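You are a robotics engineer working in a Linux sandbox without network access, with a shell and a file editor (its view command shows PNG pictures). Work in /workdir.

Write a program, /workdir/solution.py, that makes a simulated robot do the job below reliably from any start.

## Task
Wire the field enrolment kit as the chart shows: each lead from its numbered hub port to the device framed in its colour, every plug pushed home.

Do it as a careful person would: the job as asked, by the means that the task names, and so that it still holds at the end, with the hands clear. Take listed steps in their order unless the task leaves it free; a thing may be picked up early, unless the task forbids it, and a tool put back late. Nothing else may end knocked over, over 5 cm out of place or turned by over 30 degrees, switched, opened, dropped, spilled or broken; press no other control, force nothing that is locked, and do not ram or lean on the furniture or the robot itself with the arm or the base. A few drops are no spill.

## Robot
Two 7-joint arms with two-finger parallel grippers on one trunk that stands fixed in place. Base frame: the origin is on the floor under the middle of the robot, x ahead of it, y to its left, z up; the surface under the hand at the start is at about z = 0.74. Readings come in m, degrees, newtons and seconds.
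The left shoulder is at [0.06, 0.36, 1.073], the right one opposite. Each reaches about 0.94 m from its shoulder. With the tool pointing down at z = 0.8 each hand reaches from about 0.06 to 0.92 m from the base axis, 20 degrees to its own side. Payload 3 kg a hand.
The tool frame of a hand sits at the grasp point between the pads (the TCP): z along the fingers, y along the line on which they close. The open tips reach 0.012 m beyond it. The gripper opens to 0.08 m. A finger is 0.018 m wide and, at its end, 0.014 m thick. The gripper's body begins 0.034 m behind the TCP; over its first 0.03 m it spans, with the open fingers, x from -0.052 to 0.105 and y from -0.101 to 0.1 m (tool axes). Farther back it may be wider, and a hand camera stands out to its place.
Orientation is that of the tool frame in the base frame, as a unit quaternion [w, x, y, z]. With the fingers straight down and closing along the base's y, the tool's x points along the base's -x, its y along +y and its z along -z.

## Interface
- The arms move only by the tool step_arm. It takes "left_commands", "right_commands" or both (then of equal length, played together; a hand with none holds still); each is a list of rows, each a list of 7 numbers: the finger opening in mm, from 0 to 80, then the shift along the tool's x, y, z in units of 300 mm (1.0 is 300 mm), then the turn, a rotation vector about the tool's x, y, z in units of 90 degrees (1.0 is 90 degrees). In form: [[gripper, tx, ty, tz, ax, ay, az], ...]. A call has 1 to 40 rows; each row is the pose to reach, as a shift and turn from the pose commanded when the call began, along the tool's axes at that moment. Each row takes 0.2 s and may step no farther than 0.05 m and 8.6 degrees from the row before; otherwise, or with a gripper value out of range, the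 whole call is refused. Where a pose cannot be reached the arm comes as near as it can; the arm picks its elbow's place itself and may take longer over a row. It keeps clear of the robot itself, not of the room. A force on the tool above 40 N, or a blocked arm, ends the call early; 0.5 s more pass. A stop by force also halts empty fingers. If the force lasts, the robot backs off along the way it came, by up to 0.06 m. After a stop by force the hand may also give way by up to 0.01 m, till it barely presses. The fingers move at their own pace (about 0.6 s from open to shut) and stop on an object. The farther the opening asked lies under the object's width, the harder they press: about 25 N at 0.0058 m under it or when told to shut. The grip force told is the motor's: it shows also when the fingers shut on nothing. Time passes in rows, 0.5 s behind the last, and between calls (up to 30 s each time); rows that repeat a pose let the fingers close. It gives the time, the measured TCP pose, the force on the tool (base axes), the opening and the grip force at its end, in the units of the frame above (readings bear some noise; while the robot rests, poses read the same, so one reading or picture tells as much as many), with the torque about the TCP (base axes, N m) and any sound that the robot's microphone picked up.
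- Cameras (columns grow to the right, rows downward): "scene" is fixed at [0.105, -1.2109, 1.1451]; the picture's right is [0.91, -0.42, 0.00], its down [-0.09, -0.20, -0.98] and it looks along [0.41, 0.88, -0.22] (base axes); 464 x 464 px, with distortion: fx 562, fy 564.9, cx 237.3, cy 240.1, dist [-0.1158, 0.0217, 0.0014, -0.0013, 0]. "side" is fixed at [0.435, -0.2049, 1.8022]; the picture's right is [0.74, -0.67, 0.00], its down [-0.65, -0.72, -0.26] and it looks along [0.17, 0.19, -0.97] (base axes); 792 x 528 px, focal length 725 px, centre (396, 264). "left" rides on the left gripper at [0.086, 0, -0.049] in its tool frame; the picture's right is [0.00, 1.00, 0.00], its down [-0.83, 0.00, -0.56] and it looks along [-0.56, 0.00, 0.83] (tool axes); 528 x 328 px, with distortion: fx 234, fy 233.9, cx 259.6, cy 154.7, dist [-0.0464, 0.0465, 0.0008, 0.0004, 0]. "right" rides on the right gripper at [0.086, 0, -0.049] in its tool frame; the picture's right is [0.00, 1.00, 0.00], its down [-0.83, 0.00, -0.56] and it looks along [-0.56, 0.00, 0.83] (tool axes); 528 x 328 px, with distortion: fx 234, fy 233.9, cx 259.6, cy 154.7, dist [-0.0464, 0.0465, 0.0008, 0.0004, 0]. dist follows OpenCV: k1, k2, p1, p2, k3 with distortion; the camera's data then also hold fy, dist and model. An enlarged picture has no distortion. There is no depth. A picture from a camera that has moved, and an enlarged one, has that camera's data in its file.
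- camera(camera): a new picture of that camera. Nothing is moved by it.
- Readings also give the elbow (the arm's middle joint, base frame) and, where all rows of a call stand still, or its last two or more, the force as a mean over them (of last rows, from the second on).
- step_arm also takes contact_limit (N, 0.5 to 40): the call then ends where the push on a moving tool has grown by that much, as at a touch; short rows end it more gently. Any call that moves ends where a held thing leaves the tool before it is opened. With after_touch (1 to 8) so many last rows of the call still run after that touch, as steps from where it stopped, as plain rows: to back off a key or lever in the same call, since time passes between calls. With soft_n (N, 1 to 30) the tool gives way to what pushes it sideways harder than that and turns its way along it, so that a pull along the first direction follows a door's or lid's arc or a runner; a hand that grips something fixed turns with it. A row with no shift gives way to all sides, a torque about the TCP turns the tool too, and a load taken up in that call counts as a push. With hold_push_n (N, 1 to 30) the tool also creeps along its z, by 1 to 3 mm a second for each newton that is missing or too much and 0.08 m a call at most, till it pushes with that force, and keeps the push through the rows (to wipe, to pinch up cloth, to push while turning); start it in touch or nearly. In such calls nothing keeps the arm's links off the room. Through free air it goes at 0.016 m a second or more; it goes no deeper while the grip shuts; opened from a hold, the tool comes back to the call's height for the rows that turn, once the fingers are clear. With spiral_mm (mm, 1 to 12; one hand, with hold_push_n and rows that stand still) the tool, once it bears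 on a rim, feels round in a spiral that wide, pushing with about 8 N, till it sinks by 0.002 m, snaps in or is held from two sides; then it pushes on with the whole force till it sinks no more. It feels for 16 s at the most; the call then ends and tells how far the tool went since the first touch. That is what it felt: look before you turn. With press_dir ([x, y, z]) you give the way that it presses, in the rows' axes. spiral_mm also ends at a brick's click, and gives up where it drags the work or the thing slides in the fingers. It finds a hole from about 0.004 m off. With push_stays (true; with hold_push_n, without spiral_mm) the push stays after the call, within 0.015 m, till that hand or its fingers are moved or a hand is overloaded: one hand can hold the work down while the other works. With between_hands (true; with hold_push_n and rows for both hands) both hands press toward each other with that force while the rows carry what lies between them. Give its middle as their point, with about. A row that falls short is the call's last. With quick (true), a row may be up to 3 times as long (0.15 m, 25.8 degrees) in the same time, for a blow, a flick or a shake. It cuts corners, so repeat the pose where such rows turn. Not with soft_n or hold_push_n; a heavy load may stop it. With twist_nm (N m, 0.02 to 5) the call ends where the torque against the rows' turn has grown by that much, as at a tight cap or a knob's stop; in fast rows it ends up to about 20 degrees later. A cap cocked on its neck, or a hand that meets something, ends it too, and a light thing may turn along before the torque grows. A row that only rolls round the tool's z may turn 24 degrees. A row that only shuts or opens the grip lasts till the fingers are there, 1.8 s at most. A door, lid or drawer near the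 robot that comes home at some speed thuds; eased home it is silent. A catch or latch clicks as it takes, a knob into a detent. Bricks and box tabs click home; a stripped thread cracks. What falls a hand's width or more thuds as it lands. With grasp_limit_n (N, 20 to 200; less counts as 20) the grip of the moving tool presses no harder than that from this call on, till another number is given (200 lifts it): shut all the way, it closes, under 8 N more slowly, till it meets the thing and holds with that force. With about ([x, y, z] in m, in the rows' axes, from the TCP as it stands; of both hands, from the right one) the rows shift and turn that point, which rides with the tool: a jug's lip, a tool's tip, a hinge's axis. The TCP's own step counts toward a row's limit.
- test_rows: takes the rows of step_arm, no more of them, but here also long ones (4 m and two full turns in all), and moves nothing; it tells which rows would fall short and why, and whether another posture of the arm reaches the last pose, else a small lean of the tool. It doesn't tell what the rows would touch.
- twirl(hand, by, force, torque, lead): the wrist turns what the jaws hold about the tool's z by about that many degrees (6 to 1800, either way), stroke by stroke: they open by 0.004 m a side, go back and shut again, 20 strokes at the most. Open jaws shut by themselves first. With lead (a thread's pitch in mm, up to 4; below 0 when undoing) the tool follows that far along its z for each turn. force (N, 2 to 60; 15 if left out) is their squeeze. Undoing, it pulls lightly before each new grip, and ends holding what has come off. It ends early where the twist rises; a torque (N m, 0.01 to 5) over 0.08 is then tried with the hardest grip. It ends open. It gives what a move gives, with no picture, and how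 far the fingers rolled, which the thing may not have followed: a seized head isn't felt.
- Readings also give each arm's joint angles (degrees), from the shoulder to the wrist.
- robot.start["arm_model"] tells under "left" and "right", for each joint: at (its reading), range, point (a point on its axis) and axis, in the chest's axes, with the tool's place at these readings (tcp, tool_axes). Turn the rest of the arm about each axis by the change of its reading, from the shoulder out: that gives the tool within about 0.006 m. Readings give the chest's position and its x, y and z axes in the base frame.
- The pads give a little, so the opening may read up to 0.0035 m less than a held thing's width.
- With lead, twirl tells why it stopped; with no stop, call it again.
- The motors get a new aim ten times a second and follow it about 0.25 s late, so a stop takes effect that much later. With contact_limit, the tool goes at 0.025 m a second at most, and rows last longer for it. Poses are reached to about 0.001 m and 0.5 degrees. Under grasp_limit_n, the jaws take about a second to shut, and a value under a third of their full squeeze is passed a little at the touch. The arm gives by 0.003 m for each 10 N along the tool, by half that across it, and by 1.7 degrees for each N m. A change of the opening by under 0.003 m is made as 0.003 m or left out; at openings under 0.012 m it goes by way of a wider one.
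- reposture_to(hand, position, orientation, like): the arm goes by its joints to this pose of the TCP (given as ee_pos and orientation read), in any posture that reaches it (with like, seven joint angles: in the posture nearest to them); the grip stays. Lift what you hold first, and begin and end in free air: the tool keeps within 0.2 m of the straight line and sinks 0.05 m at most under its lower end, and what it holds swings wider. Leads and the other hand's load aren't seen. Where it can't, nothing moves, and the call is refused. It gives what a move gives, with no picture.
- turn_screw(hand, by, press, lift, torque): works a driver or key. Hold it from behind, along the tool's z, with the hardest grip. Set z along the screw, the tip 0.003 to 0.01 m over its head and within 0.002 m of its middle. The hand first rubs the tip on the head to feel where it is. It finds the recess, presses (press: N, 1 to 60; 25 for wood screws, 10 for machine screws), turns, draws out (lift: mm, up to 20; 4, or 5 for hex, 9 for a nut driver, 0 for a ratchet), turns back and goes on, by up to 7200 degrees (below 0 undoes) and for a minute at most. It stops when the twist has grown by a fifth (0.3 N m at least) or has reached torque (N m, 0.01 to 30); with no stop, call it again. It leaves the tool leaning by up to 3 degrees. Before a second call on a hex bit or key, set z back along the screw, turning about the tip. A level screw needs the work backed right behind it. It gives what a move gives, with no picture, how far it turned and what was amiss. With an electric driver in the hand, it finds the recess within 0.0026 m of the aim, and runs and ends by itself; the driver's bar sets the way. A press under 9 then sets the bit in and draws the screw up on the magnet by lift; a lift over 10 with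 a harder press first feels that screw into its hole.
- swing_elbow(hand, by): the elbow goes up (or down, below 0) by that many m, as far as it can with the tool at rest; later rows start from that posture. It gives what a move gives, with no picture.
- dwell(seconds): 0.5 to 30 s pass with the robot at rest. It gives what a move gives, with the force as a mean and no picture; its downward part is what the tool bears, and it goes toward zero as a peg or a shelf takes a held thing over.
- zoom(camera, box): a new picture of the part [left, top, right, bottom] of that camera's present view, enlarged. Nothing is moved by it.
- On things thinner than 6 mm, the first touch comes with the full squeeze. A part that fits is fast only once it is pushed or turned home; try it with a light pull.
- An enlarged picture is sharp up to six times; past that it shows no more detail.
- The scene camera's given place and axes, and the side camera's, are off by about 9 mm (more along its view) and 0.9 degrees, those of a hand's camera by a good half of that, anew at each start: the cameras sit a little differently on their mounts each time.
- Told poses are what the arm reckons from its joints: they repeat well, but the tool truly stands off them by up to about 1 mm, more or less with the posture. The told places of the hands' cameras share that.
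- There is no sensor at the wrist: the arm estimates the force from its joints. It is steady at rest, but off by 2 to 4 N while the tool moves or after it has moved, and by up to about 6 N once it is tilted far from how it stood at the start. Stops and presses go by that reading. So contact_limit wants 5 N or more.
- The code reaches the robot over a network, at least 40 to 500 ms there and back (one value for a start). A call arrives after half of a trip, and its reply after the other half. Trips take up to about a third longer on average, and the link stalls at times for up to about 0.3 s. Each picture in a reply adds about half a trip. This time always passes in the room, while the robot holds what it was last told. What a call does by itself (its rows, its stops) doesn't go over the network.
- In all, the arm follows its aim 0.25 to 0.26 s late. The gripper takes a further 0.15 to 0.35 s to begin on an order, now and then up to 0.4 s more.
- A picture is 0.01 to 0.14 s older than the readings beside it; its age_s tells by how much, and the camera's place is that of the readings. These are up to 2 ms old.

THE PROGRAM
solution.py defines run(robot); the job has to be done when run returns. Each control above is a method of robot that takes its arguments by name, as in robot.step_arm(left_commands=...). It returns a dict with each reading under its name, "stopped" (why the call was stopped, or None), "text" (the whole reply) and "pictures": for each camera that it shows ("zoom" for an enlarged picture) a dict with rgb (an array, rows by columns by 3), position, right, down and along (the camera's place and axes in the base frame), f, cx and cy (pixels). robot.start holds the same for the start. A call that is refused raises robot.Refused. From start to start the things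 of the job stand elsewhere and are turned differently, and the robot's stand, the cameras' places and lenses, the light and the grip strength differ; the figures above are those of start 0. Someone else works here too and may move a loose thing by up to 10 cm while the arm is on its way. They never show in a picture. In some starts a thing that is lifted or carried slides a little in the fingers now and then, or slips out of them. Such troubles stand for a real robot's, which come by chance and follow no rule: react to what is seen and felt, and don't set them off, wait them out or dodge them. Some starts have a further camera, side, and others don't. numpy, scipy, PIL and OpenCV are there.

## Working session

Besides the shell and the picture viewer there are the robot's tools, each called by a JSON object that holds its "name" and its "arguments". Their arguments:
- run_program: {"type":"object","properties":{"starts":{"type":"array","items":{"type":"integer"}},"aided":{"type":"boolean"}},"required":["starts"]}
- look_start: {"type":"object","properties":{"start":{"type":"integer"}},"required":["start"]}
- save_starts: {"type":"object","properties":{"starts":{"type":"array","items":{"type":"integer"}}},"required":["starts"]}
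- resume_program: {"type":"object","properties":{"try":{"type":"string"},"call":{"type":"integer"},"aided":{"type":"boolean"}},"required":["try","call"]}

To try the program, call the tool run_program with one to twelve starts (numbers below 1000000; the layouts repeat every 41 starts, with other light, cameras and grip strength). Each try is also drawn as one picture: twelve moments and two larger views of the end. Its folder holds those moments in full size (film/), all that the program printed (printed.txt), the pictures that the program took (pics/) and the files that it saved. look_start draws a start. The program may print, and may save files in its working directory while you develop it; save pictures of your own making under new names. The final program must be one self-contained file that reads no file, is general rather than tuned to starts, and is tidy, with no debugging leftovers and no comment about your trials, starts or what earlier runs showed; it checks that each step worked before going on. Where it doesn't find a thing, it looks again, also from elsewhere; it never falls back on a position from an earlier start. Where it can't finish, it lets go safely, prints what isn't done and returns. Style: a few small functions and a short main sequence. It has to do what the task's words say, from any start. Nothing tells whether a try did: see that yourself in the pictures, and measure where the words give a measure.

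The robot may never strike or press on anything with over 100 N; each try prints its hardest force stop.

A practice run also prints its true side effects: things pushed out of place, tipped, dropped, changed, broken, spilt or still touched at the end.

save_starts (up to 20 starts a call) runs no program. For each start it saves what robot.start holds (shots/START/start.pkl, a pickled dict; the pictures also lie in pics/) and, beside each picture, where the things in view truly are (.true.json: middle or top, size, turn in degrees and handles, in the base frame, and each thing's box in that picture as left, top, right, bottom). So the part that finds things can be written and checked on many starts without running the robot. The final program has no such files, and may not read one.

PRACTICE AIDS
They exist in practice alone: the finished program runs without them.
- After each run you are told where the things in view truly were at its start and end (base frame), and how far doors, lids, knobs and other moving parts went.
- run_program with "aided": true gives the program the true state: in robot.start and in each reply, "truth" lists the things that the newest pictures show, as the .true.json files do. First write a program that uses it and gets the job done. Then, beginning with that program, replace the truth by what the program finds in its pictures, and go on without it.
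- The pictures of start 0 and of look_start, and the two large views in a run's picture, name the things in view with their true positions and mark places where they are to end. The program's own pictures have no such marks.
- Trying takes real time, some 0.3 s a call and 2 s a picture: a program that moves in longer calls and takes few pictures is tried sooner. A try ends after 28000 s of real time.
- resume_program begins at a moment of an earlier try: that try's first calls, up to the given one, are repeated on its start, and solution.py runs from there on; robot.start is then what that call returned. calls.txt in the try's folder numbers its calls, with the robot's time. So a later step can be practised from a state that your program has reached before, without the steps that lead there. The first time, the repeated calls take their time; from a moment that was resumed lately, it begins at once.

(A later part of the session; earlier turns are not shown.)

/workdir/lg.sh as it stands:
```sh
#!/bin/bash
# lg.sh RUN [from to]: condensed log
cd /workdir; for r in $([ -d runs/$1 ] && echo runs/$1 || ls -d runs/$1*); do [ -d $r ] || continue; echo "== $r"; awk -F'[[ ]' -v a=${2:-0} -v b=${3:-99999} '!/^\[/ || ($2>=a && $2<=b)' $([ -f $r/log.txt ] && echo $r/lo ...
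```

```bash
cd /workdir && python3 sm.py 025_start37; for s in 25 38 2 8 9 12; do python3 sm.py 025_start$s; done
```

```text
== runs/025_start37 70 attempts; real 5031 s
   36 red(-176 194 90) dev r b6 s0 c0.24 ASIDE lay
   52 blu(-109 -197 -93) dev r b6 s0 c0.08 ASIDE lay
   68 pur(-292 -232 -98) dev l b6 s0 c0.95 ASIDE reach lay
   88 pur(-181 -225 -71) dev r b10 s0 c0.36 ASIDE lay
   105 pur(-170 -206 -56) dev r b10 s0 c0.67 ASIDE lay
   121 ora(-22 -174 -79) hub l b0 s90 c0.88  lay
   137 ora(-188 -210 -85) hub l b6 s0 c0.07  h0.8/-1 IN
   159 whi(-76 203 69) hub r b0 s-90 c0.92  lay
   177 whi(-158 344 50) hub r b6 s0 c-0.03  h-0.5/0 IN
   202 blu(-154 152 91) hub r b6 s0 c0.34  h0.8/-1 IN
   223 yel(-156 263 84) hub r b6 s0 c0.04  h0.0/0 IN
   245 red(-225 -153 -91) hub l b6 s0 c0.11  h-0.2/0 IN
   269 pur(-213 296 96) hub r b6 s0 c-0.01  h0.5/2 IN
   290 gre(-220 100 137) dev r b6 s0 c0.27 ASIDE lay
   306 gre(-192 -271 -85) hub l b6 s0 c-0.01  h0.3/0 IN
   327 whi(-68 -173 -71) dev l b0 s90 c0.90 ASIDE lay
   345 yel(-152 -354 -85) dev r b6 s0 c0.17  h-0.2/-1 IN
   367 ora(-123 280 64) dev r b10 s0 c0.06  h0.5/0 IN
   390 whi(-238 -202 -136) dev l b7 s0 c0.23  h1.0/-1 h0.5/0 IN
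   419 gre(-193 169 86) dev r b10 s0 c0.08  h0.0/0 IN
   446 blu(-138 -390 -90) dev r b7 s0 c0.13  lay(side) rolled1.0
   466 blu(-193 -497 -95) dev r b7 s0 c0.12  lay(side) rolled-1.0 reach
   483 blu(-251 -482 -117) dev r b7 s0 c0.49  NOLOOK
   487 blu(-251 -481 -118) dev r b7 s0 c0.84  NOLOOK
   491 blu(-251 -482 -117) dev r b9 s0 c1.21  NOLOOK
   495 blu(-251 -482 -117) dev r b3 s180 c1.26  lay(side) rolled1.0
   514 red(-200 352 63) dev r b7 s0 c0.09  h0.0/1 IN
   538 pur(-111 -209 -71) dev r b10 s0 c1.63  reach MISS FORCE FORCE
   562 yel(-60 -224 54) dev l b0 s-90 c1.27  MISS
   576 yel(-65 -218 59) dev r b0 s-90 c0.89  lay
   590 yel(-158 -207 41) dev l b6 s0 c-0.01  h0.5/8 FAIL lay
   612 yel(-164 -238 12) dev l b7 s0 c0.08  h-1.2/-8 h-0.5/2 FAIL lay reach
   647 yel(-193 -211 0) dev l b10 s0 c0.08  h1.0/5 h-2.7/4 IN
   674 pur(-102 -202 -73) dev r b6 s0 c1.18  lay FORCE FORCE FORCE
   691 pur(-107 -245 -82) dev r b6 s0 c1.31  lay
   707 pur(-188 -260 -100) dev l b7 s0 c1.05  lay reach
   737 pur(-179 -336 -102) dev r b10 s0 c1.06  FAIL lay
   754 pur(-128 -429 -73) dev r b7 s0 c0.99  lay
   770 blu(-203 -491 -101) dev r b6 s0 c0.39  lay(side) rolled-1.0 reach
   787 yel(-29 -182 -112) dev l b0 s90 c2.01  NOLOOK
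   795 yel(-30 -182 -109) dev r b0 s90 c1.77  NOLOOK
   801 yel(-29 -181 70) dev l b0 s-90 c3.18  NOLOOK
   809 yel(-29 -181 69) dev r b0 s-90 c3.03  NOLOOK
   815 yel(-29 -180 69) dev l b0 s-90 c3.30  NOLOOK
   823 yel(-29 -180 70) dev r b0 s-90 c3.07  NOLOOK
   829 blu(-244 -483 -117) dev r b10 s0 c0.48  lay(side) rolled1.0
   846 blu(-190 -505 -95) dev r b6 s0 c0.73  lay(side) rolled-1.0 reach
   863 blu(-243 -484 -118) dev r b10 s0 c0.83  lay(side) rolled1.0
   880 blu(-195 -504 -98) dev r b6 s0 c1.08  lay(side) rolled-1.0 reach
   897 blu(-251 -481 -121) dev r b3 s180 c1.26  NOLOOK
   901 pur(-122 -413 -61) dev r b9 s0 c1.16  lay reach
   917 pur(-175 -249 -115) dev l b7 s0 c1.05  lay
   935 pur(-139 -360 -81) dev l b10 s0 c1.06  MISS
   949 pur(-139 -361 -79) dev l b9 s0 c1.20  lay
   965 pur(-156 -397 -66) dev r b3 s180 c1.20  lay
   979 pur(-128 -362 -71) dev r b3 s0 c1.21  MISS
   991 blu(-251 -481 -119) dev r b-9 s180 c1.28  NOLOOK
   995 blu(-251 -481 -119) dev r b0 s-155 c1.41  lay
   1013 blu(-217 -499 -108) dev r b10 s0 c1.19  lay(side) rolled1.0
   1030 blu(-160 -513 -93) dev r b3 s0 c1.23  lay(side) rolled-1.0 reach
   1047 blu(-231 -494 -113) dev r b6 s0 c1.46  reach lay
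   1063 blu(-232 -495 -107) dev r b6 s0 c1.46  lay
   1077 pur(-129 -371 -69) dev r b-9 s180 c2.13  lay
   1109 pur(-162 -309 -98) dev r b10 s0 c2.23  h-0.5/5 IN
   1147 yel(-46 -203 95) dev l b0 s-90 c3.22  MISS
   1174 yel(-49 -204 81) dev r b0 s-90 c2.88  lay
   1205 yel(-160 -188 -121) dev l b9 s0 c0.23  lay(side) reach rolled1.0 SLIP
   1235 yel(-82 301 55) dev l b0 s-25 c1.30  lay(side) rolled-1.0 reach
   1269 yel(-136 375 78) dev r b7 s0 c0.09  lay(side) reach rolled1.0
   1306 yel(-208 -286 116) dev r b7 s0 c0.09  NOLOOK
== runs/025_start25 25 attempts; real 1820 s
   38 ora(-68 179 89) dev l b0 s-90 c0.88 ASIDE lay
   52 blu(-92 -250 -83) dev r b0 s90 c1.43 ASIDE lay
   66 pur(-290 -161 -104) dev r b0 s90 c0.97 ASIDE lay reach
   83 whi(-27 270 91) hub l b0 s-90 c0.88  lay
   97 whi(-143 257 95) hub r b6 s0 c0.00  h-0.2/1 IN
   131 ora(-74 -197 -88) hub r b0 s90 c0.89  lay
   145 ora(-135 -150 -86) hub l b6 s0 c0.21  h0.3/7 IN
   168 blu(-91 152 85) hub r b0 s-90 c1.01  lay
   184 blu(-117 164 84) hub r b6 s0 c-0.00  h0.0/0 IN
   205 yel(-165 177 87) hub r b0 s-90 c1.96  lay
   223 yel(-199 178 86) hub r b6 s0 c-0.05  h0.3/1 IN
   244 red(-182 -177 -80) hub l b6 s0 c0.45  h1.0/0 IN
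   265 gre(-271 -289 -91) hub l b6 s0 c-0.01  h-0.5/4 IN
   286 pur(-186 111 86) hub r b6 s0 c0.11  h1.8/0 IN
   309 yel(-176 -369 -90) dev r b6 s0 c0.14  SLIP FAIL
   320 yel(-176 -372 -90) dev r b10 s0 c0.23  h0.0/0 IN
   340 ora(-146 180 70) dev r b7 s0 c0.08  h-2.0/-11 h-0.2/2 FAIL lay
   372 ora(-117 237 64) dev l b10 s0 c0.08  h0.5/0 IN
   395 whi(-19 -282 -40) dev r b0 s42 c1.29  lay
   410 whi(-116 -153 33) dev r b6 s0 c-0.03  h0.5/-3 IN
   434 gre(-304 190 90) dev r b7 s0 c0.23  h0.0/2 IN
   459 pur(-168 -419 -71) dev r b0 s90 c1.25 ASIDE lay
   473 blu(-137 -431 -56) dev r b6 s0 c-0.03  h0.0/-1 IN
   495 red(-259 409 78) dev l b6 s0 c-0.02  h-0.5/5 h-1.7/4 IN
   529 pur(-199 -407 -71) dev r b10 s0 c0.18  h0.0/4 IN
== runs/025_start38 27 attempts; real 2200 s
   38 red(-179 164 94) dev r b6 s0 c0.20 ASIDE lay
   68 blu(-103 -154 -93) dev r b0 s155 c1.78 ASIDE lay reach
   100 ora(-18 -227 -93) hub l b0 s90 c0.88  lay
   131 ora(-162 -239 -94) hub l b6 s0 c-0.03  h2.8/-5 IN
   166 blu(-82 153 79) hub r b0 s-90 c2.15 ASIDE lay
   198 whi(-59 173 88) hub r b0 s-90 c0.87  lay
   227 whi(-119 182 90) hub r b6 s0 c0.02  h0.0/0 IN
   249 gre(-249 158 93) dev r b6 s0 c0.14 ASIDE lay
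   279 blu(-200 154 85) hub r b6 s0 c0.11  h0.0/-1 IN
   318 yel(-162 238 90) hub l b96 s-35 c3.38  lay reach
   335 yel(-177 226 71) hub r b6 s0 c0.23  h0.0/1 h0.3/-1 FAIL lay
   373 yel(-114 215 71) hub l b6 s0 c-0.01  h-0.2/-1 IN
   397 red(-183 -165 -74) hub l b6 s0 c0.19  h2.5/0 h1.3/0 IN
   423 pur(-280 264 96) hub r b6 s0 c-0.03  h0.8/2 IN
   445 gre(-254 -272 -94) hub l b6 s0 c0.18  reach h0.8/5 h-1.2/3 IN
   478 yel(-120 -318 -72) dev r b6 s0 c0.10  h1.3/-1 IN
   500 ora(-112 331 60) dev r b7 s0 c0.06  h-1.5/-9 h-0.5/1 FAIL lay
   532 ora(-125 302 42) dev r b10 s0 c0.06  h0.3/0 IN
   556 whi(-157 24 -57) dev r b6 s0 c0.03  h-0.2/0 IN
   577 gre(-220 269 59) dev l b6 s0 c0.11  NOLOOK
   581 gre(-220 269 59) dev r b7 s0 c0.18  h0.0/0 IN
   605 blu(-92 -449 -81) dev r b0 s90 c1.37  lay
   619 blu(-134 -378 -46) dev r b6 s0 c0.01  h0.5/0 IN
   643 red(-125 367 50) dev l b6 s0 c-0.01  h0.5/0 IN
   665 pur(-220 -304 -56) dev l b6 s0 c0.94  reach MISS
   677 pur(-220 -304 -56) dev l b6 s0 c0.94  lay
   693 pur(-145 -271 -44) dev r b10 s0 c0.21  h1.0/2 IN
== runs/025_start2 25 attempts; real 1415 s
   38 ora(-26 173 92) dev l b0 s-90 c0.87 ASIDE lay
   52 blu(-88 -272 -89) dev r b0 s90 c1.65 ASIDE lay SLIP
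   66 ora(-28 -150 -70) hub l b0 s90 c1.08  lay
   84 ora(-118 -164 -70) hub l b6 s0 c-0.03  h0.0/0 IN
   105 whi(-39 257 90) hub l b0 s-90 c0.88  lay
   119 whi(-146 242 95) hub r b6 s0 c0.09  h-1.2/1 IN
   142 blu(-88 258 89) hub l b0 s-90 c1.50  lay
   156 blu(-144 240 91) hub r b6 s0 c0.21  h-1.2/2 IN
   178 yel(-178 313 88) hub l b6 s0 c-0.01  h0.5/0 IN
   200 red(-183 -154 -90) hub l b6 s0 c0.18  h0.0/4 IN
   223 gre(-271 -266 -93) hub l b6 s0 c-0.03  h-0.2/0 IN
   246 pur(-289 186 91) hub r b6 s0 c0.11  h-0.7/3 IN
   267 yel(-138 -230 -56) dev r b6 s0 c-0.03  h-0.5/0 IN
   287 ora(-164 266 68) dev l b6 s0 c0.10  h1.0/-1 IN
   308 whi(-27 -338 -101) dev r b0 s90 c0.88  lay FORCE
   322 whi(-16 -335 -100) dev r b0 s90 c1.23  lay
   336 whi(-116 -340 -122) dev l b0 s90 c1.01  lay
   354 whi(-150 -354 -117) dev r b6 s0 c-0.00  reach MISS
   366 whi(-150 -353 -117) dev r b6 s0 c-0.00  lay
   380 whi(-125 -374 -100) dev r b6 s0 c-0.01  h-0.5/1 IN
   400 gre(-249 308 75) dev l b6 s0 c-0.02  h0.5/-1 IN
   420 blu(-64 -363 -72) dev r b0 s90 c1.33  lay
   434 blu(-119 -362 -68) dev r b6 s0 c0.00  h0.0/-1 IN
   455 red(-92 429 51) dev l b6 s0 c-0.04  h0.0/0 IN
   475 pur(-189 -396 -50) dev r b10 s0 c0.19  h-0.7/3 IN
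== runs/025_start8 32 attempts; real 2715 s
   38 red(-186 198 90) dev r b7 s0 c0.26 ASIDE lay
   54 blu(-77 148 98) hub r b0 s-90 c0.88  lay
   72 blu(-117 238 96) hub r b6 s0 c0.12  h0.5/-1 IN
   92 whi(-54 236 86) hub r b0 s-90 c0.86  lay
   110 whi(-117 285 85) hub r b6 s0 c0.09  h0.5/0 IN
   132 ora(-120 -185 89) hub r b6 s0 c-0.04  h4.5/-12 h-0.2/-2 FAIL lay
   169 ora(-94 -36 43) hub l b6 s0 c-0.00  h0.5/0 IN
   193 yel(-164 278 91) hub r b6 s0 c0.19  h-0.2/6 IN
   215 red(-180 -155 -88) hub l b6 s0 c0.19  h-0.2/0 IN
   238 pur(-218 271 80) hub r b6 s0 c0.22  h0.8/9 FAIL lay
   268 red(-185 432 86) hub r b6 s0 c-0.01  FAIL lay
   297 red(-211 399 85) hub r b7 s0 c0.07  FAIL lay
   326 red(-112 396 63) hub l b10 s0 c0.07  FAIL lay
   356 red(-204 342 59) hub r b10 s0 c0.06  FAIL lay
   385 red(-136 370 55) hub l b7 s0 c0.07  FAIL lay
   415 pur(-117 258 67) hub r b10 s0 c0.82  h0.8/10 FAIL lay
   447 pur(-114 194 61) hub l b6 s0 c0.22  h1.0/1 IN
   483 gre(-277 -252 -82) hub l b6 s0 c-0.00  h0.3/-1 IN
   504 ora(-25 220 -40) dev l b60 s0 c1.47  lay
   518 ora(-99 288 -19) dev r b7 s0 c0.07  h-0.7/-8 h-0.7/3 IN
   545 yel(-133 82 -79) dev r b6 s0 c0.36  MISS
   559 yel(-136 99 -82) dev l b0 s90 c0.91  lay(side) rolled1.0
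   576 yel(-135 -394 -93) dev r b10 s0 c0.08  h0.8/0 IN
   598 whi(-113 -262 -74) dev r b0 s90 c1.24  lay
   612 whi(-127 -300 -74) dev r b6 s0 c0.10  h0.0/0 IN
   634 gre(-271 278 86) dev r b6 s0 c0.09  h0.0/0 IN
   658 blu(-13 -459 -60) dev r b72 s35 c2.86  lay
   673 blu(-172 -188 -1) dev r b6 s0 c0.04  h0.3/-1 IN
   695 red(-115 344 27) dev l b6 s0 c-0.03  h0.0/0 IN
   714 pur(-216 -297 -55) dev r b10 s0 c0.19  reach FAIL lay
   731 pur(-185 -350 -50) dev r b10 s0 c0.58  h0.3/3 IN
   753 reseat ('red', 'hub')
== runs/025_start9 39 attempts; real 1747 s
   38 red(-183 148 88) dev l b6 s0 c-0.00 ASIDE lay
   53 yel(-155 -197 -91) dev l b6 s0 c-0.01 ASIDE lay
   71 blu(-99 -152 -92) dev r b0 s90 c1.57 ASIDE lay
   86 ora(-41 -195 -95) hub l b0 s90 c0.88  lay
   102 ora(-189 -225 -97) hub l b6 s0 c-0.04  h-0.2/0 IN
   123 blu(-90 149 82) hub l b0 s-42 c1.66 ASIDE lay
   138 whi(-54 183 74) hub r b0 s-90 c0.88  lay
   158 whi(-117 282 74) hub l b6 s0 c-0.02  h1.5/-4 IN
   182 blu(-131 181 64) hub r b6 s0 c0.33  h0.3/-1 IN
   203 yel(-138 227 83) hub r b6 s0 c-0.03  h1.3/-1 IN
   224 red(-211 -152 -85) hub l b6 s0 c0.15  h0.8/-1 IN
   246 pur(-220 224 78) hub r b6 s0 c0.11  h0.0/3 IN
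   267 gre(-288 -197 -91) hub l b6 s0 c0.12  h0.0/-1 IN
   290 ora(-28 299 43) dev l b0 s-42 c1.31  lay
   304 ora(-123 186 -39) dev l b10 s0 c0.08  h0.3/0 IN
   326 yel(-159 -357 -93) dev r b6 s0 c-0.01  h0.3/0 IN
   347 whi(-63 -321 -93) dev r b0 s90 c0.89  lay
   361 whi(-107 -300 -84) dev r b6 s0 c-0.02  h0.0/0 IN
   383 gre(-216 374 63) dev l b6 s0 c0.07  h-0.5/0 IN
   403 blu(-94 -411 -62) dev r b10 s0 c0.08  h0.0/-1 IN
   423 red(-164 435 61) dev l b10 s0 c0.07  h0.0/1 IN
   442 pur(-286 -385 -87) dev r b10 s0 c0.20  NOLOOK
   446 pur(-287 -385 -87) dev r b9 s0 c0.25  NOLOOK
   450 pur(-287 -385 -87) dev r b10 s0 c0.55  NOLOOK
   454 pur(-287 -385 -84) dev r b9 s0 c0.60  NOLOOK
   458 pur(-287 -386 -87) dev r b10 s0 c0.90  NOLOOK
   462 pur(-287 -385 -87) dev r b6 s0 c0.91  NOLOOK
   466 pur(-287 -386 -86) dev l b0 s90 c0.94  reach NOLOOK
   480 pur(-287 -385 -87) dev r b9 s0 c0.95  NOLOOK
   484 pur(-286 -386 -85) dev l b6 s0 c0.95  lay
   500 pur(-235 -406 -82) dev r b7 s0 c0.99  lay
   516 pur(-190 -438 -80) dev r b0 s90 c1.04  lay
   530 pur(-218 -421 -75) dev l b7 s0 c1.04  lay
   546 pur(-190 -406 -66) dev l b10 s0 c1.14  lay
   562 pur(-217 -390 -65) dev l b9 s0 c1.19  lay
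   578 pur(-172 -405 -64) dev r b3 s0 c1.19  lay
   592 pur(-208 -405 -64) dev r b3 s180 c1.20  lay
   608 pur(-171 -452 -64) dev r b6 s0 c1.23  lay
   622 pur(-126 -466 -63) dev r b0 s90 c1.23  h0.0/3 IN
== runs/025_start12 39 attempts; real 2717 s
   38 blu(-89 -273 -89) dev r b0 s90 c1.32 ASIDE lay
   52 pur(-210 -225 -86) dev r b10 s0 c0.27 ASIDE lay
   66 blu(-87 154 84) hub r b0 s-90 c1.53 ASIDE lay
   84 whi(-68 183 83) hub l b0 s-90 c0.88  lay
   98 whi(-145 225 82) hub l b6 s0 c-0.01  h0.0/-1 IN
   119 blu(-141 151 90) hub r b6 s0 c0.08  h0.0/-1 IN
   140 ora(-130 -191 92) hub r b6 s0 c0.26  h3.8/-11 h-0.5/-1 FAIL lay
   175 ora(-129 -31 129) hub r b6 s0 c0.42  h-1.5/-5 h2.0/-5 FAIL lay
   206 ora(-115 -101 93) hub l b0 s-90 c0.87  MISS
   222 ora(-109 -106 101) hub l b0 s-90 c0.88  MISS
   234 ora(-108 -104 96) hub l b0 s-90 c0.88  NOLOOK
   244 ora(-108 -103 95) hub r b0 s-90 c0.89  h1.5/7 h0.3/1 FAIL lay
   275 yel(-181 309 92) hub l b6 s0 c-0.01  h0.0/-1 IN
   298 red(-192 -157 -77) hub l b6 s0 c0.39  h0.8/-1 IN
   320 pur(-258 193 81) hub r b0 s-90 c1.12  lay
   336 pur(-208 209 79) hub r b6 s0 c-0.02  h-0.2/2 IN
   357 gre(-217 -343 -80) hub r b6 s0 c-0.01  h-0.5/2 IN
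   379 whi(-41 -181 -88) dev r b0 s90 c0.86 ASIDE lay
   393 yel(-152 -289 -75) dev r b0 s90 c0.88  lay
   407 yel(-182 -254 -66) dev r b6 s0 c-0.02  h0.5/-2 IN
   428 ora(-95 328 90) dev l b0 s-90 c0.88  lay
   442 ora(-118 358 90) dev l b10 s0 c0.08  h0.0/0 IN
   463 whi(-111 -181 -103) dev r b6 s0 c0.36  lay FORCE FORCE FORCE
   480 yel(-163 -294 -40) dev r b10 s0 c0.23  h-0.5/-3 IN
   500 whi(-103 -308 81) dev r b44 s0 c1.37  lay
   515 whi(-155 -245 -108) dev r b6 s0 c0.19  lay FORCE
   532 whi(-189 -326 -93) dev r b10 s0 c0.42  h-0.7/0 IN
   551 gre(-292 196 44) dev l b6 s0 c-0.03  h-0.5/-1 IN
   570 blu(-166 -387 -63) dev r b0 s25 c1.30  lay
   584 blu(-181 -437 -67) dev r b6 s0 c-0.02  h2.3/-7 IN
   604 red(-218 420 -91) dev l b6 s0 c-0.03  h0.5/0 IN
   624 pur(-201 -374 -63) dev r b9 s0 c0.23  h0.3/3 IN
   645 ora(-163 -161 101) hub r b6 s0 c0.58  h5.5/23 FAIL lay
   662 ora(-223 -140 120) hub r b7 s0 c0.44  MISS
   675 ora(-222 -140 121) hub r b10 s0 c0.46  MISS
   688 ora(-223 -140 120) hub r b9 s0 c0.59  MISS
   701 ora(-224 -140 120) hub r b6 s0 c0.70  MISS
   714 ora(-224 -141 118) hub r b7 s0 c0.79  MISS
   727 ora(-225 -141 121) hub r b10 s0 c0.81  h2.0/-4 IN
```

```bash
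cd /workdir && cat t_ins.py; W=170 ./lg.sh 025_start7 219 241 | cut -c1-170; W=170 ./lg.sh 025_start7 341 422
```

```text
import sys,re,glob
import numpy as np
from collections import defaultdict
R=defaultdict(list)
for r in sorted(glob.glob('runs/%s*'%sys.argv[1])):
    cur=None
    for l in open(r+'/log.txt'):
        m=re.search(r"plug_in \('(\w+)', '(\w+)'\)",l)
        if m: cur=(m[1],m[2]); tries=0; rec=[]; continue
        if not cur: continue
        if 'see_held' in l: tries+=1; rec.append([])
        m=re.search(r"([lr]) to \((.*?)\) at \((.*?)\) F \[(.*?)\]",l)
        if m and rec: rec[-1].append((m[1],[float(x) for x in m[2].split()],[float(x) for x in m[3].split()],[float(x) for x in m[4].split()]))
        if 'plug_in ->' in l:
            if rec and rec[0]:
                a=rec[0][0]; z=rec[-1][-2] if len(rec[-1])>1 else a
                R[cur].append((r[9:],a[0],tries,'True' in l,a[2][0]-a[1][0],z[2][1]-a[1][1],z[2][2]-a[1][2],z[3]))
            cur=None
for k in sorted(R,key=lambda k:k[::-1]):
    v=R[k]; print(k,len(v),'first',sum(t==1 and ok for _,_,t,ok,*_ in v),'second',sum(t==2 and ok for _,_,t,ok,*_ in v),'F',np.median([x[7] for x in v if x[3]],0))
    if len(sys.argv)>2 and k[0] in sys.argv[2:]:
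        for x in v: print('    ',x[:4],np.round(x[4:7],1),x[7])
== runs/025_start7
[219 655] l to (-142.8 -150.4 18.6) at (-142.2 -150.5 19.7 -90 14.1 0.5) F [1. 2. 4.] op 11 
[219 655] pick -> ok
[219 655] plug_in ('red', 'hub')
[221 674] see_held -> lift 1.5 tilt 5
[223 686] l to (-21 114 50.4 0 14.1 0) at (-26.3 114.3 49.6 -0.2 14.1 -0.1) F [-1. 2. -3.] op 11 STOP
[224 687] l to (-21.4) at (-26.2 114.3 49.7 -0.4 13.7 -0.1) F [-14. 2. 1.] op 11 
[225 688] l to (-20.1) at (-26 114.2 49.7 -0.2 13.7 0) F [-17. 2. 2.] op 11 
[226 689] l to (-18.7) at (-25.4 114.1 49.8 -0.3 13.6 0) F [-21. 2. 3.] op 11 
[227 691] l to (-16.9) at (-25 114 49.6 -0.3 13.3 0) F [-26. 0. 4.] op 11 
[228 693] l to (-15.6) at (-24.8 113.9 49.5 -0.2 13.2 0.1) F [-29. 2. 5.] op 11 
[229 694] l to (-14.8) at (-24.7 113.7 49.4 0 13.3 0.3) F [-29. 2. 3.] op 11 
[231 699] see_held -> lift -1.7 tilt 5
[233 708] l to (-21 114 50.4 0 14.1 0) at (-25.9 113.7 49.6 0.1 14 0.1) F [-2. 2. -3.] op 11 STOP
[234 723] > the left tool went since the first touch: [0.001, -0.0011, 0.0001]
[234 723] > stopped in row 10 (left hand): it sank and bears again, or is held from two sides; the commanded pose is now the measured one
[234 723] l to (-25.9 113.7 49.6) at (-24.7 112.8 49.7 2.1 13.5 -0.4) F [-1. 2. -2.] op 11 STOP
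[235 724] l to (-19.8) at (-24.7 112.8 49.9 2 13.1 -0.2) F [-17. 3. 2.] op 11 
[236 725] l to (-18.6) at (-24.6 112.8 49.9 2.2 13 -0.2) F [-20. 4. 3.] op 11 
[237 727] l to (-17.3) at (-24.3 112.8 50 2 12.9 -0.2) F [-23. 3. 3.] op 11 
[238 728] l to (-15.8) at (-24.1 112.6 50.3 2 12.7 -0.2) F [-26. 4. 4.] op 11 
[239 729] l to (-14.7) at (-24 112.5 50.2 2.2 12.7 -0.1) F [-30. 5. 6.] op 11 
[240 731] l to (-14) at (-23.6 112.6 50.1 2 12.6 -0.2) F [-30. 4. 4.] op 11 
[241 735] plug_in -> False
[241 735] lay_down red(-142 -155 -88 0.74)
[241 735] free_spot -> ('(-172.2 -144 16.4 -88 14.1 0)', False)
== runs/025_start7
[341 1159] l to (-288.9 -176 17.8) at (-288.6 -175.9 17.9 -85.9 14.1 -0.1) F [1. 2. 1.] op 16.3 
[341 1159] pick -> ok
[341 1159] plug_in ('green', 'hub')
[343 1175] see_held -> lift 0.5 tilt 0
[345 1203] l to (-21 0 51.9 0 14.1 0) at (-29.9 -0.5 52 -0.6 14 -0.2) F [-7. 1. -2.] op 16.3 STOP
[346 1210] l to (-25) at (-27.4 -0.6 52.1 -0.7 13.7 0.1) F [-15. 1. -1.] op 16.3 
[347 1215] l to (-21.3) at (-25.9 0.1 52.2 -0.8 13.6 0.2) F [-21. 3. 1.] op 16.3 
[348 1219] l to (-18.6) at (-25.3 -0.1 52.2 -0.7 13.4 0.3) F [-27. 6. 2.] op 16.3 
[349 1224] l to (-16.8) at (-24.5 -0 52.2 -0.8 13.3 0.3) F [-29. 5. 3.] op 16.3 
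[350 1229] l to (-15.1) at (-23.5 -0.2 52.2 -0.8 13.2 0.3) F [-33. 6. 4.] op 16.3 
[351 1234] l to (-13.5) at (-21.8 0.1 52.2 -0.9 13.1 0.3) F [-31. 5. 2.] op 16.3 
[353 1245] see_held -> lift 0 tilt 2
[355 1260] l to (-21 0 51.2 0 14.1 0) at (-29.5 0.1 50.9 -0.1 13.9 0) F [-5. 1. -3.] op 16.3 STOP
[356 1352] > the left tool went since the first touch: [0.0007, 0.0036, -0.0003]
[356 1352] l to (-29.5 0.1 50.9) at (-28.2 3.7 50.9 -1.3 13.4 0.5) F [-7. -2. -4.] op 16.3 
[357 1358] l to (-23.3) at (-28.3 3.3 50.9 -1.3 12.8 0.7) F [-23. 1. -0.] op 16.3 
[358 1362] l to (-22.2) at (-28.3 3.3 50.9 -1.3 12.8 0.7) F [-23. 0. -0.] op 16.3 
[359 1366] l to (-21) at (-28.2 3.1 50.9 -1.3 12.7 0.7) F [-27. 1. 1.] op 16.3 
[360 1374] plug_in -> False
[360 1374] lay_down gre(-289 -181 -86 1.00)
[360 1374] free_spot -> ('(-208.4 -189 16.7 -86 14.1 0)', False)
[361 1426] l to (-208.4 -189 46.7 -86 14.1 0) at (-206.6 -189 47.3 -85.7 14.5 0.3) F [ 2. 3. -1.] op 16.3 
[362 1435] l to (-207.7 -189 16.7) at (-206.5 -188.8 18.6 -85.7 14.3 0.3) F [0. 1. 1.] op 16.3 STOP
[369 1449] survey -> 8: ora(-153 13 6 0.78) gre(-229 348 82 0.90) blu(-7 -452 -90 0.72) yel(-160 -313 -99 0.91) gre(-206 -194 -85 1.00) ^ora11
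[369 1449] handle gre(-206 -194 -85 1.00) hub r (-206.5 -188.4 14.8 -85 14 0) b6 s0 c0.00 
[371 1453] look_closely -> r (-207.1 -189 14.8 -86 14 0) b6 s0 c-0.00
[374 1456] r to (-207.1 -189 14.8 -86 14 0) at (-206.9 -188.3 14.9 -86.2 14.1 -0.1) F [2. 0. 3.] op 22.4 
[375 1458] r to (-207 -188.7 14.8) at (-207 -188.5 14.9 -86.1 13.6 0.1) F [ 1. -0. 1.] op 16.3 
[375 1458] pick -> ok
[375 1458] plug_in ('green', 'hub')
[378 1479] see_held -> lift 1 tilt -3
[380 1500] r to (-21 0 49.4 0 13.6 0) at (-30.4 0.6 49.9 0.3 13.6 -0) F [-0. -3. -0.] op 16.3 STOP
[381 1508] r to (-25.6) at (-29.1 0.5 50.1 0.3 13.4 -0) F [-9. -5. 3.] op 16.3 
[382 1516] r to (-23.1) at (-27.7 0.1 50.1 0.1 13.4 -0.1) F [-13. -7. 4.] op 16.3 
[383 1520] r to (-20.5) at (-27.2 -0 50.2 -0 13.3 -0.2) F [-21. -10. 5.] op 16.3 
[385 1529] see_held -> lift 1.3 tilt -1
[387 1541] r to (-21 0 48.5 0 13.6 0) at (-29.7 0.6 47.9 -0.1 13.7 0.1) F [-2. -1. -1.] op 16.3 STOP
[388 1590] > the right tool went since the first touch: [0.0028, -0.0001, 0.0017]
[388 1590] > stopped in row 10 (right hand): it sank and bears again, or is held from two sides; the commanded pose is now the measured one
[388 1590] r to (-29.7 0.6 47.9) at (-26.7 0.5 49.9 -1.7 11.1 -0.4) F [-1. -2. -1.] op 16.3 STOP
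[389 1595] r to (-21.9) at (-26.2 0.8 50 -1.8 10.8 -0.5) F [-15. -7. 3.] op 16.3 
[390 1599] r to (-20.2) at (-25.8 0.8 50 -1.8 10.7 -0.6) F [-19. -8. 4.] op 16.3 
[391 1604] r to (-18.6) at (-25.2 0.9 50.1 -1.9 10.6 -0.7) F [-23. -10. 5.] op 16.3 
[392 1611] r to (-16.8) at (-24.6 0.7 49.9 -1.9 10.5 -0.7) F [-27. -10. 5.] op 16.3 
[393 1617] r to (-15.2) at (-22.7 0.8 49.8 -2 10.6 -0.7) F [-26. -9. 6.] op 16.3 
[394 1622] r to (-12.7) at (-22 1 50 -2 10.5 -0.7) F [-31. -10. 8.] op 16.3 
[395 1631] plug_in -> False
[395 1631] lay_down gre(-206 -194 -85 1.00)
[395 1631] free_spot -> ('(-181.5 -219 14 -85 13.6 0)', False)
[396 1699] r to (-181.5 -219 44 -85 13.6 0) at (-180.5 -219.5 43 -84.5 13.4 0.1) F [1. 1. 0.] op 16.3 
[397 1707] r to (-181.1 -219.2 14) at (-180.9 -219.9 14.8 -84.5 13.4 0.1) F [ 2. -0. 1.] op 16.3 STOP
[403 1717] survey -> 8: ora(-157 10 10 0.83) gre(-237 314 87 0.93) blu(-4 -511 -89 0.72) whi(-63 -271 -33 0.94) yel(-157 -307 -99 0.94) gre(-180 -227 -85 1.00) ^ora10
[403 1717] handle gre(-180 -227 -85 1.00) hub l (-180.5 -216.7 14.8 -85 14 0) b10 s0 c0.05 
[406 1723] look_closely -> l (-180.9 -216.7 14.8 -85 14 0) b10 s0 c0.05
[409 1727] l to (-180.9 -216.7 14.8 -85 14 0) at (-180.1 -217.2 15.2 -85.1 14 -0.3) F [-0. 3. 0.] op 22.4 
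[410 1730] l to (-180.6 -216.9 15) at (-180.1 -217.1 15.3 -85.1 14 -0.1) F [-0. 3. 1.] op 16.3 
[410 1730] pick -> ok
[410 1730] plug_in ('green', 'hub')
[412 1744] see_held -> lift 1.3 tilt 0
[414 1759] l to (-25 0 48.5 0 14 0) at (-30.2 -0.1 48.2 0.1 14.1 -0.1) F [-3. 1. -2.] op 16.3 STOP
[415 1765] l to (-25.3) at (-28.9 -0.2 48.5 -0 13.9 -0.1) F [-14. 2. -0.] op 16.3 
[416 1770] l to (-22.8) at (-27.8 -0.6 48.3 -0 13.8 0) F [-20. 4. 2.] op 16.3 
[417 1775] l to (-20.5) at (-27.3 -0.5 48.5 -0.1 13.8 0.1) F [-25. 5. 2.] op 16.3 
[418 1779] l to (-18.8) at (-25.5 -0.4 48.5 -0.2 13.7 0.1) F [-24. 4. 2.] op 16.3 
[419 1785] > heard: snap
[419 1785] l to (-16.1) at (-23.6 -0.3 48.4 -0.3 13.7 0.2) F [-27. 5. 3.] op 16.3 
[420 1790] l to (-23.6) at (-23.4 -0.3 48.2 -0.4 14.3 -0.1) F [-4. 0. -3.] op 16.3 
[422 1804] plug_in -> True
```

```bash
cd /workdir && cat t_held.py t_det.py t_miss.py; nproc
```

```text
from dv import *
from solution import *
import sys,time
ims=[]
for f in sorted(sum([glob.glob('runs/%s*/p*_plug_in.pkl'%r)+glob.glob('runs/%s*/p*_regauge.pkl'%r) for r in sys.argv[1:]],[])):
    v=V(f); pose=v.d[4]; socket,gp,back,y=v.d[6][:4]; kind=KINDS[socket[0]]; rise=gp[2]-kind.height/2 if len(v.d[6])==4 else v.d[6][4]
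    im=u8(v.rgb); pivot = pose[:3] + 0.008 * tool_axes(*pose[3:])[:, 2]; middle=pose[:3]+[back,0,-rise]
    t0=time.time(); r=see_held(v,pivot,middle,kind)
    t=[t for t in tk(v) if t[0]==socket[0] and np.linalg.norm(t[1]-pose[:3])<.03]
    print(f[5:],socket,'lift %.1f tilt %.0f'%(r[0]*1e3,r[1]), t and 'true dx %.1f dz %.1f tilt %.0f'%((t[0][1][0]-pose[0]-back)*1e3,(t[0][1][2]+v.d[1][2]-.74-pose[2]+rise)*1e3,t[0][3]-90),'%.2fs'%(time.time()-t0))
    for fw,up in ((1,1),(-1,1),(-1,-1)):
        q=[v.project(pivot+[0,0,r[0]]+turn('y',-r[1])@(middle-pivot+[fw*(HALF_BODY-.0008),s*kind.width/2,up*(kind.height/2-.0003)])) for s in (-1,1)]
        cv2.line(im,tuple(q[0].round().astype(int).tolist()),tuple(q[1].round().astype(int).tolist()),(255,255,0),1)
    im=np.ascontiguousarray(im[::-1,::-1][:,100:428]); cv2.putText(im,f[5:8]+f.split('/')[-1][:4],(3,14),0,.5,(0,255,255),1); ims.append(im)
sheet(ims,5)
"score the plug detector against the truth"
from dv import *
import sys,re
from collections import defaultdict
kind=sys.argv[1]; stride=int(sys.argv[2])
fs=sorted(glob.glob('runs/024*/p*_%s.pkl'%kind))[::stride]
st=defaultdict(list); miss=[]; bad=[]; ghosts=[]; seenkey=set()
for f in fs:
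    v=V(f); T=tk(v)
    if kind=='look_closely':
        c0=v.origin-v.axes[:,2]*v.origin[2]/v.axes[2,2]
        key=(f.split('/')[1],*np.round(c0[:2]*100),round(v.d[4][3]/20))
        if key in seenkey: continue
        seenkey.add(key)
        sc=S.Scene((max(c0[0]-.07,-.37),min(c0[0]+.07,-.002)),(c0[1]-.09,c0[1]+.09)).add(v); near=lambda c:np.hypot(*(c[:2]-c0[:2]))<.03
    else:
        sc=S.Scene().add(v); near=lambda c:abs(c[1]-v.origin[1])<.25 and c[0]>-.31
    for col,c,yaw,tilt in T:
        if c[2]>.0095 or not near(c): continue
        cand=[p for p in sc.plugs if p.colour==col and np.hypot(p.x-c[0],p.y-c[1])<.012]
        if not cand: miss.append((f,col,c)); st[col].append([np.nan]*4); continue
        p=cand[0]; d=np.array([p.x,p.y])-c[:2]
        if abs(d@S.direction(yaw)-.001)>.003 or abs(d@S.direction(yaw+90))>.002 or abs(S.wrap(2*(p.heading-yaw)))>16: bad.append((f,col,c,yaw,p))
        st[col].append([d@S.direction(yaw)*1e3,d@S.direction(yaw+90)*1e3,S.wrap(2*(p.heading-yaw))/2,p.score])
    for p in sc.plugs:
        if p.colour not in('blue','purple') and near(np.array([p.x,p.y])) and not any(col==p.colour and np.hypot(p.x-c[0],p.y-c[1])<.012 for col,c,_,_ in T): ghosts.append((f,p.colour,np.array([p.x,p.y,0]),p.score))
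for k,a in st.items():
    a=np.array(a); ok=a[~np.isnan(a[:,0])]; m=np.median(ok,0)
    print('%-7s n=%d miss=%d  med %s  p90 %s  bad(>2.5mm|10deg)=%d'%(k,len(a),len(a)-len(ok),m.round(2),np.percentile(np.abs(ok-m),90,0).round(2),((np.abs(ok-m)[:,:3]>[2.5,2.5,10]).any(1)).sum()))
print('ghosts',len(ghosts),[(g[1],round(g[3],2)) for g in ghosts][:30])
pickle.dump((miss,ghosts,bad),open('miss.pkl','wb'))
from dv import *
import sys
items=pickle.load(open('miss.pkl','rb'))[int(sys.argv[1])]; ims=[]; seen=set()
for f,col,c,*r in items:
    key=(f.split('/')[1],col,*np.round(c[:2]*50))
    if key in seen: continue
    seen.add(key)
    v=V(f); sc=S.Scene((c[0]-.04,c[0]+.04),(c[1]-.045,c[1]+.045)).add(v); top=v.sample(sc.points)
    top=cv2.resize(top,None,fx=2,fy=2); mk=cv2.resize(sc.masks[col].astype(np.float32),None,fx=2,fy=2)
    if len(r)==2:
        for p,cc in ((S.Plug(col,c[0],c[1],r[0],0),(0,255,0)),(r[1],(0,255,255))):
            q=S.along(p,np.array([-.015,.015,.019,.015,-.015]),np.array([-1,-1,0,1,1])*S.KINDS[col].width/2)
            cv2.polylines(top,[((q-sc.points[0,0,:2])[:,::-1]*2000).round().astype(np.int32)],True,cc,1)
    im=np.hstack([u8(top),u8(np.repeat(mk[...,None]*255,3,2))])
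    im=im[::-1,::-1][:160,:360].copy(); cv2.putText(im,f[14:].split('_')[0]+' '+col+' z%.0f'%(c[2]*1e3),(3,14),0,.5,(0,255,255),1); ims.append(im)
print(len(ims)); sheet(ims[:32],4)
2
```

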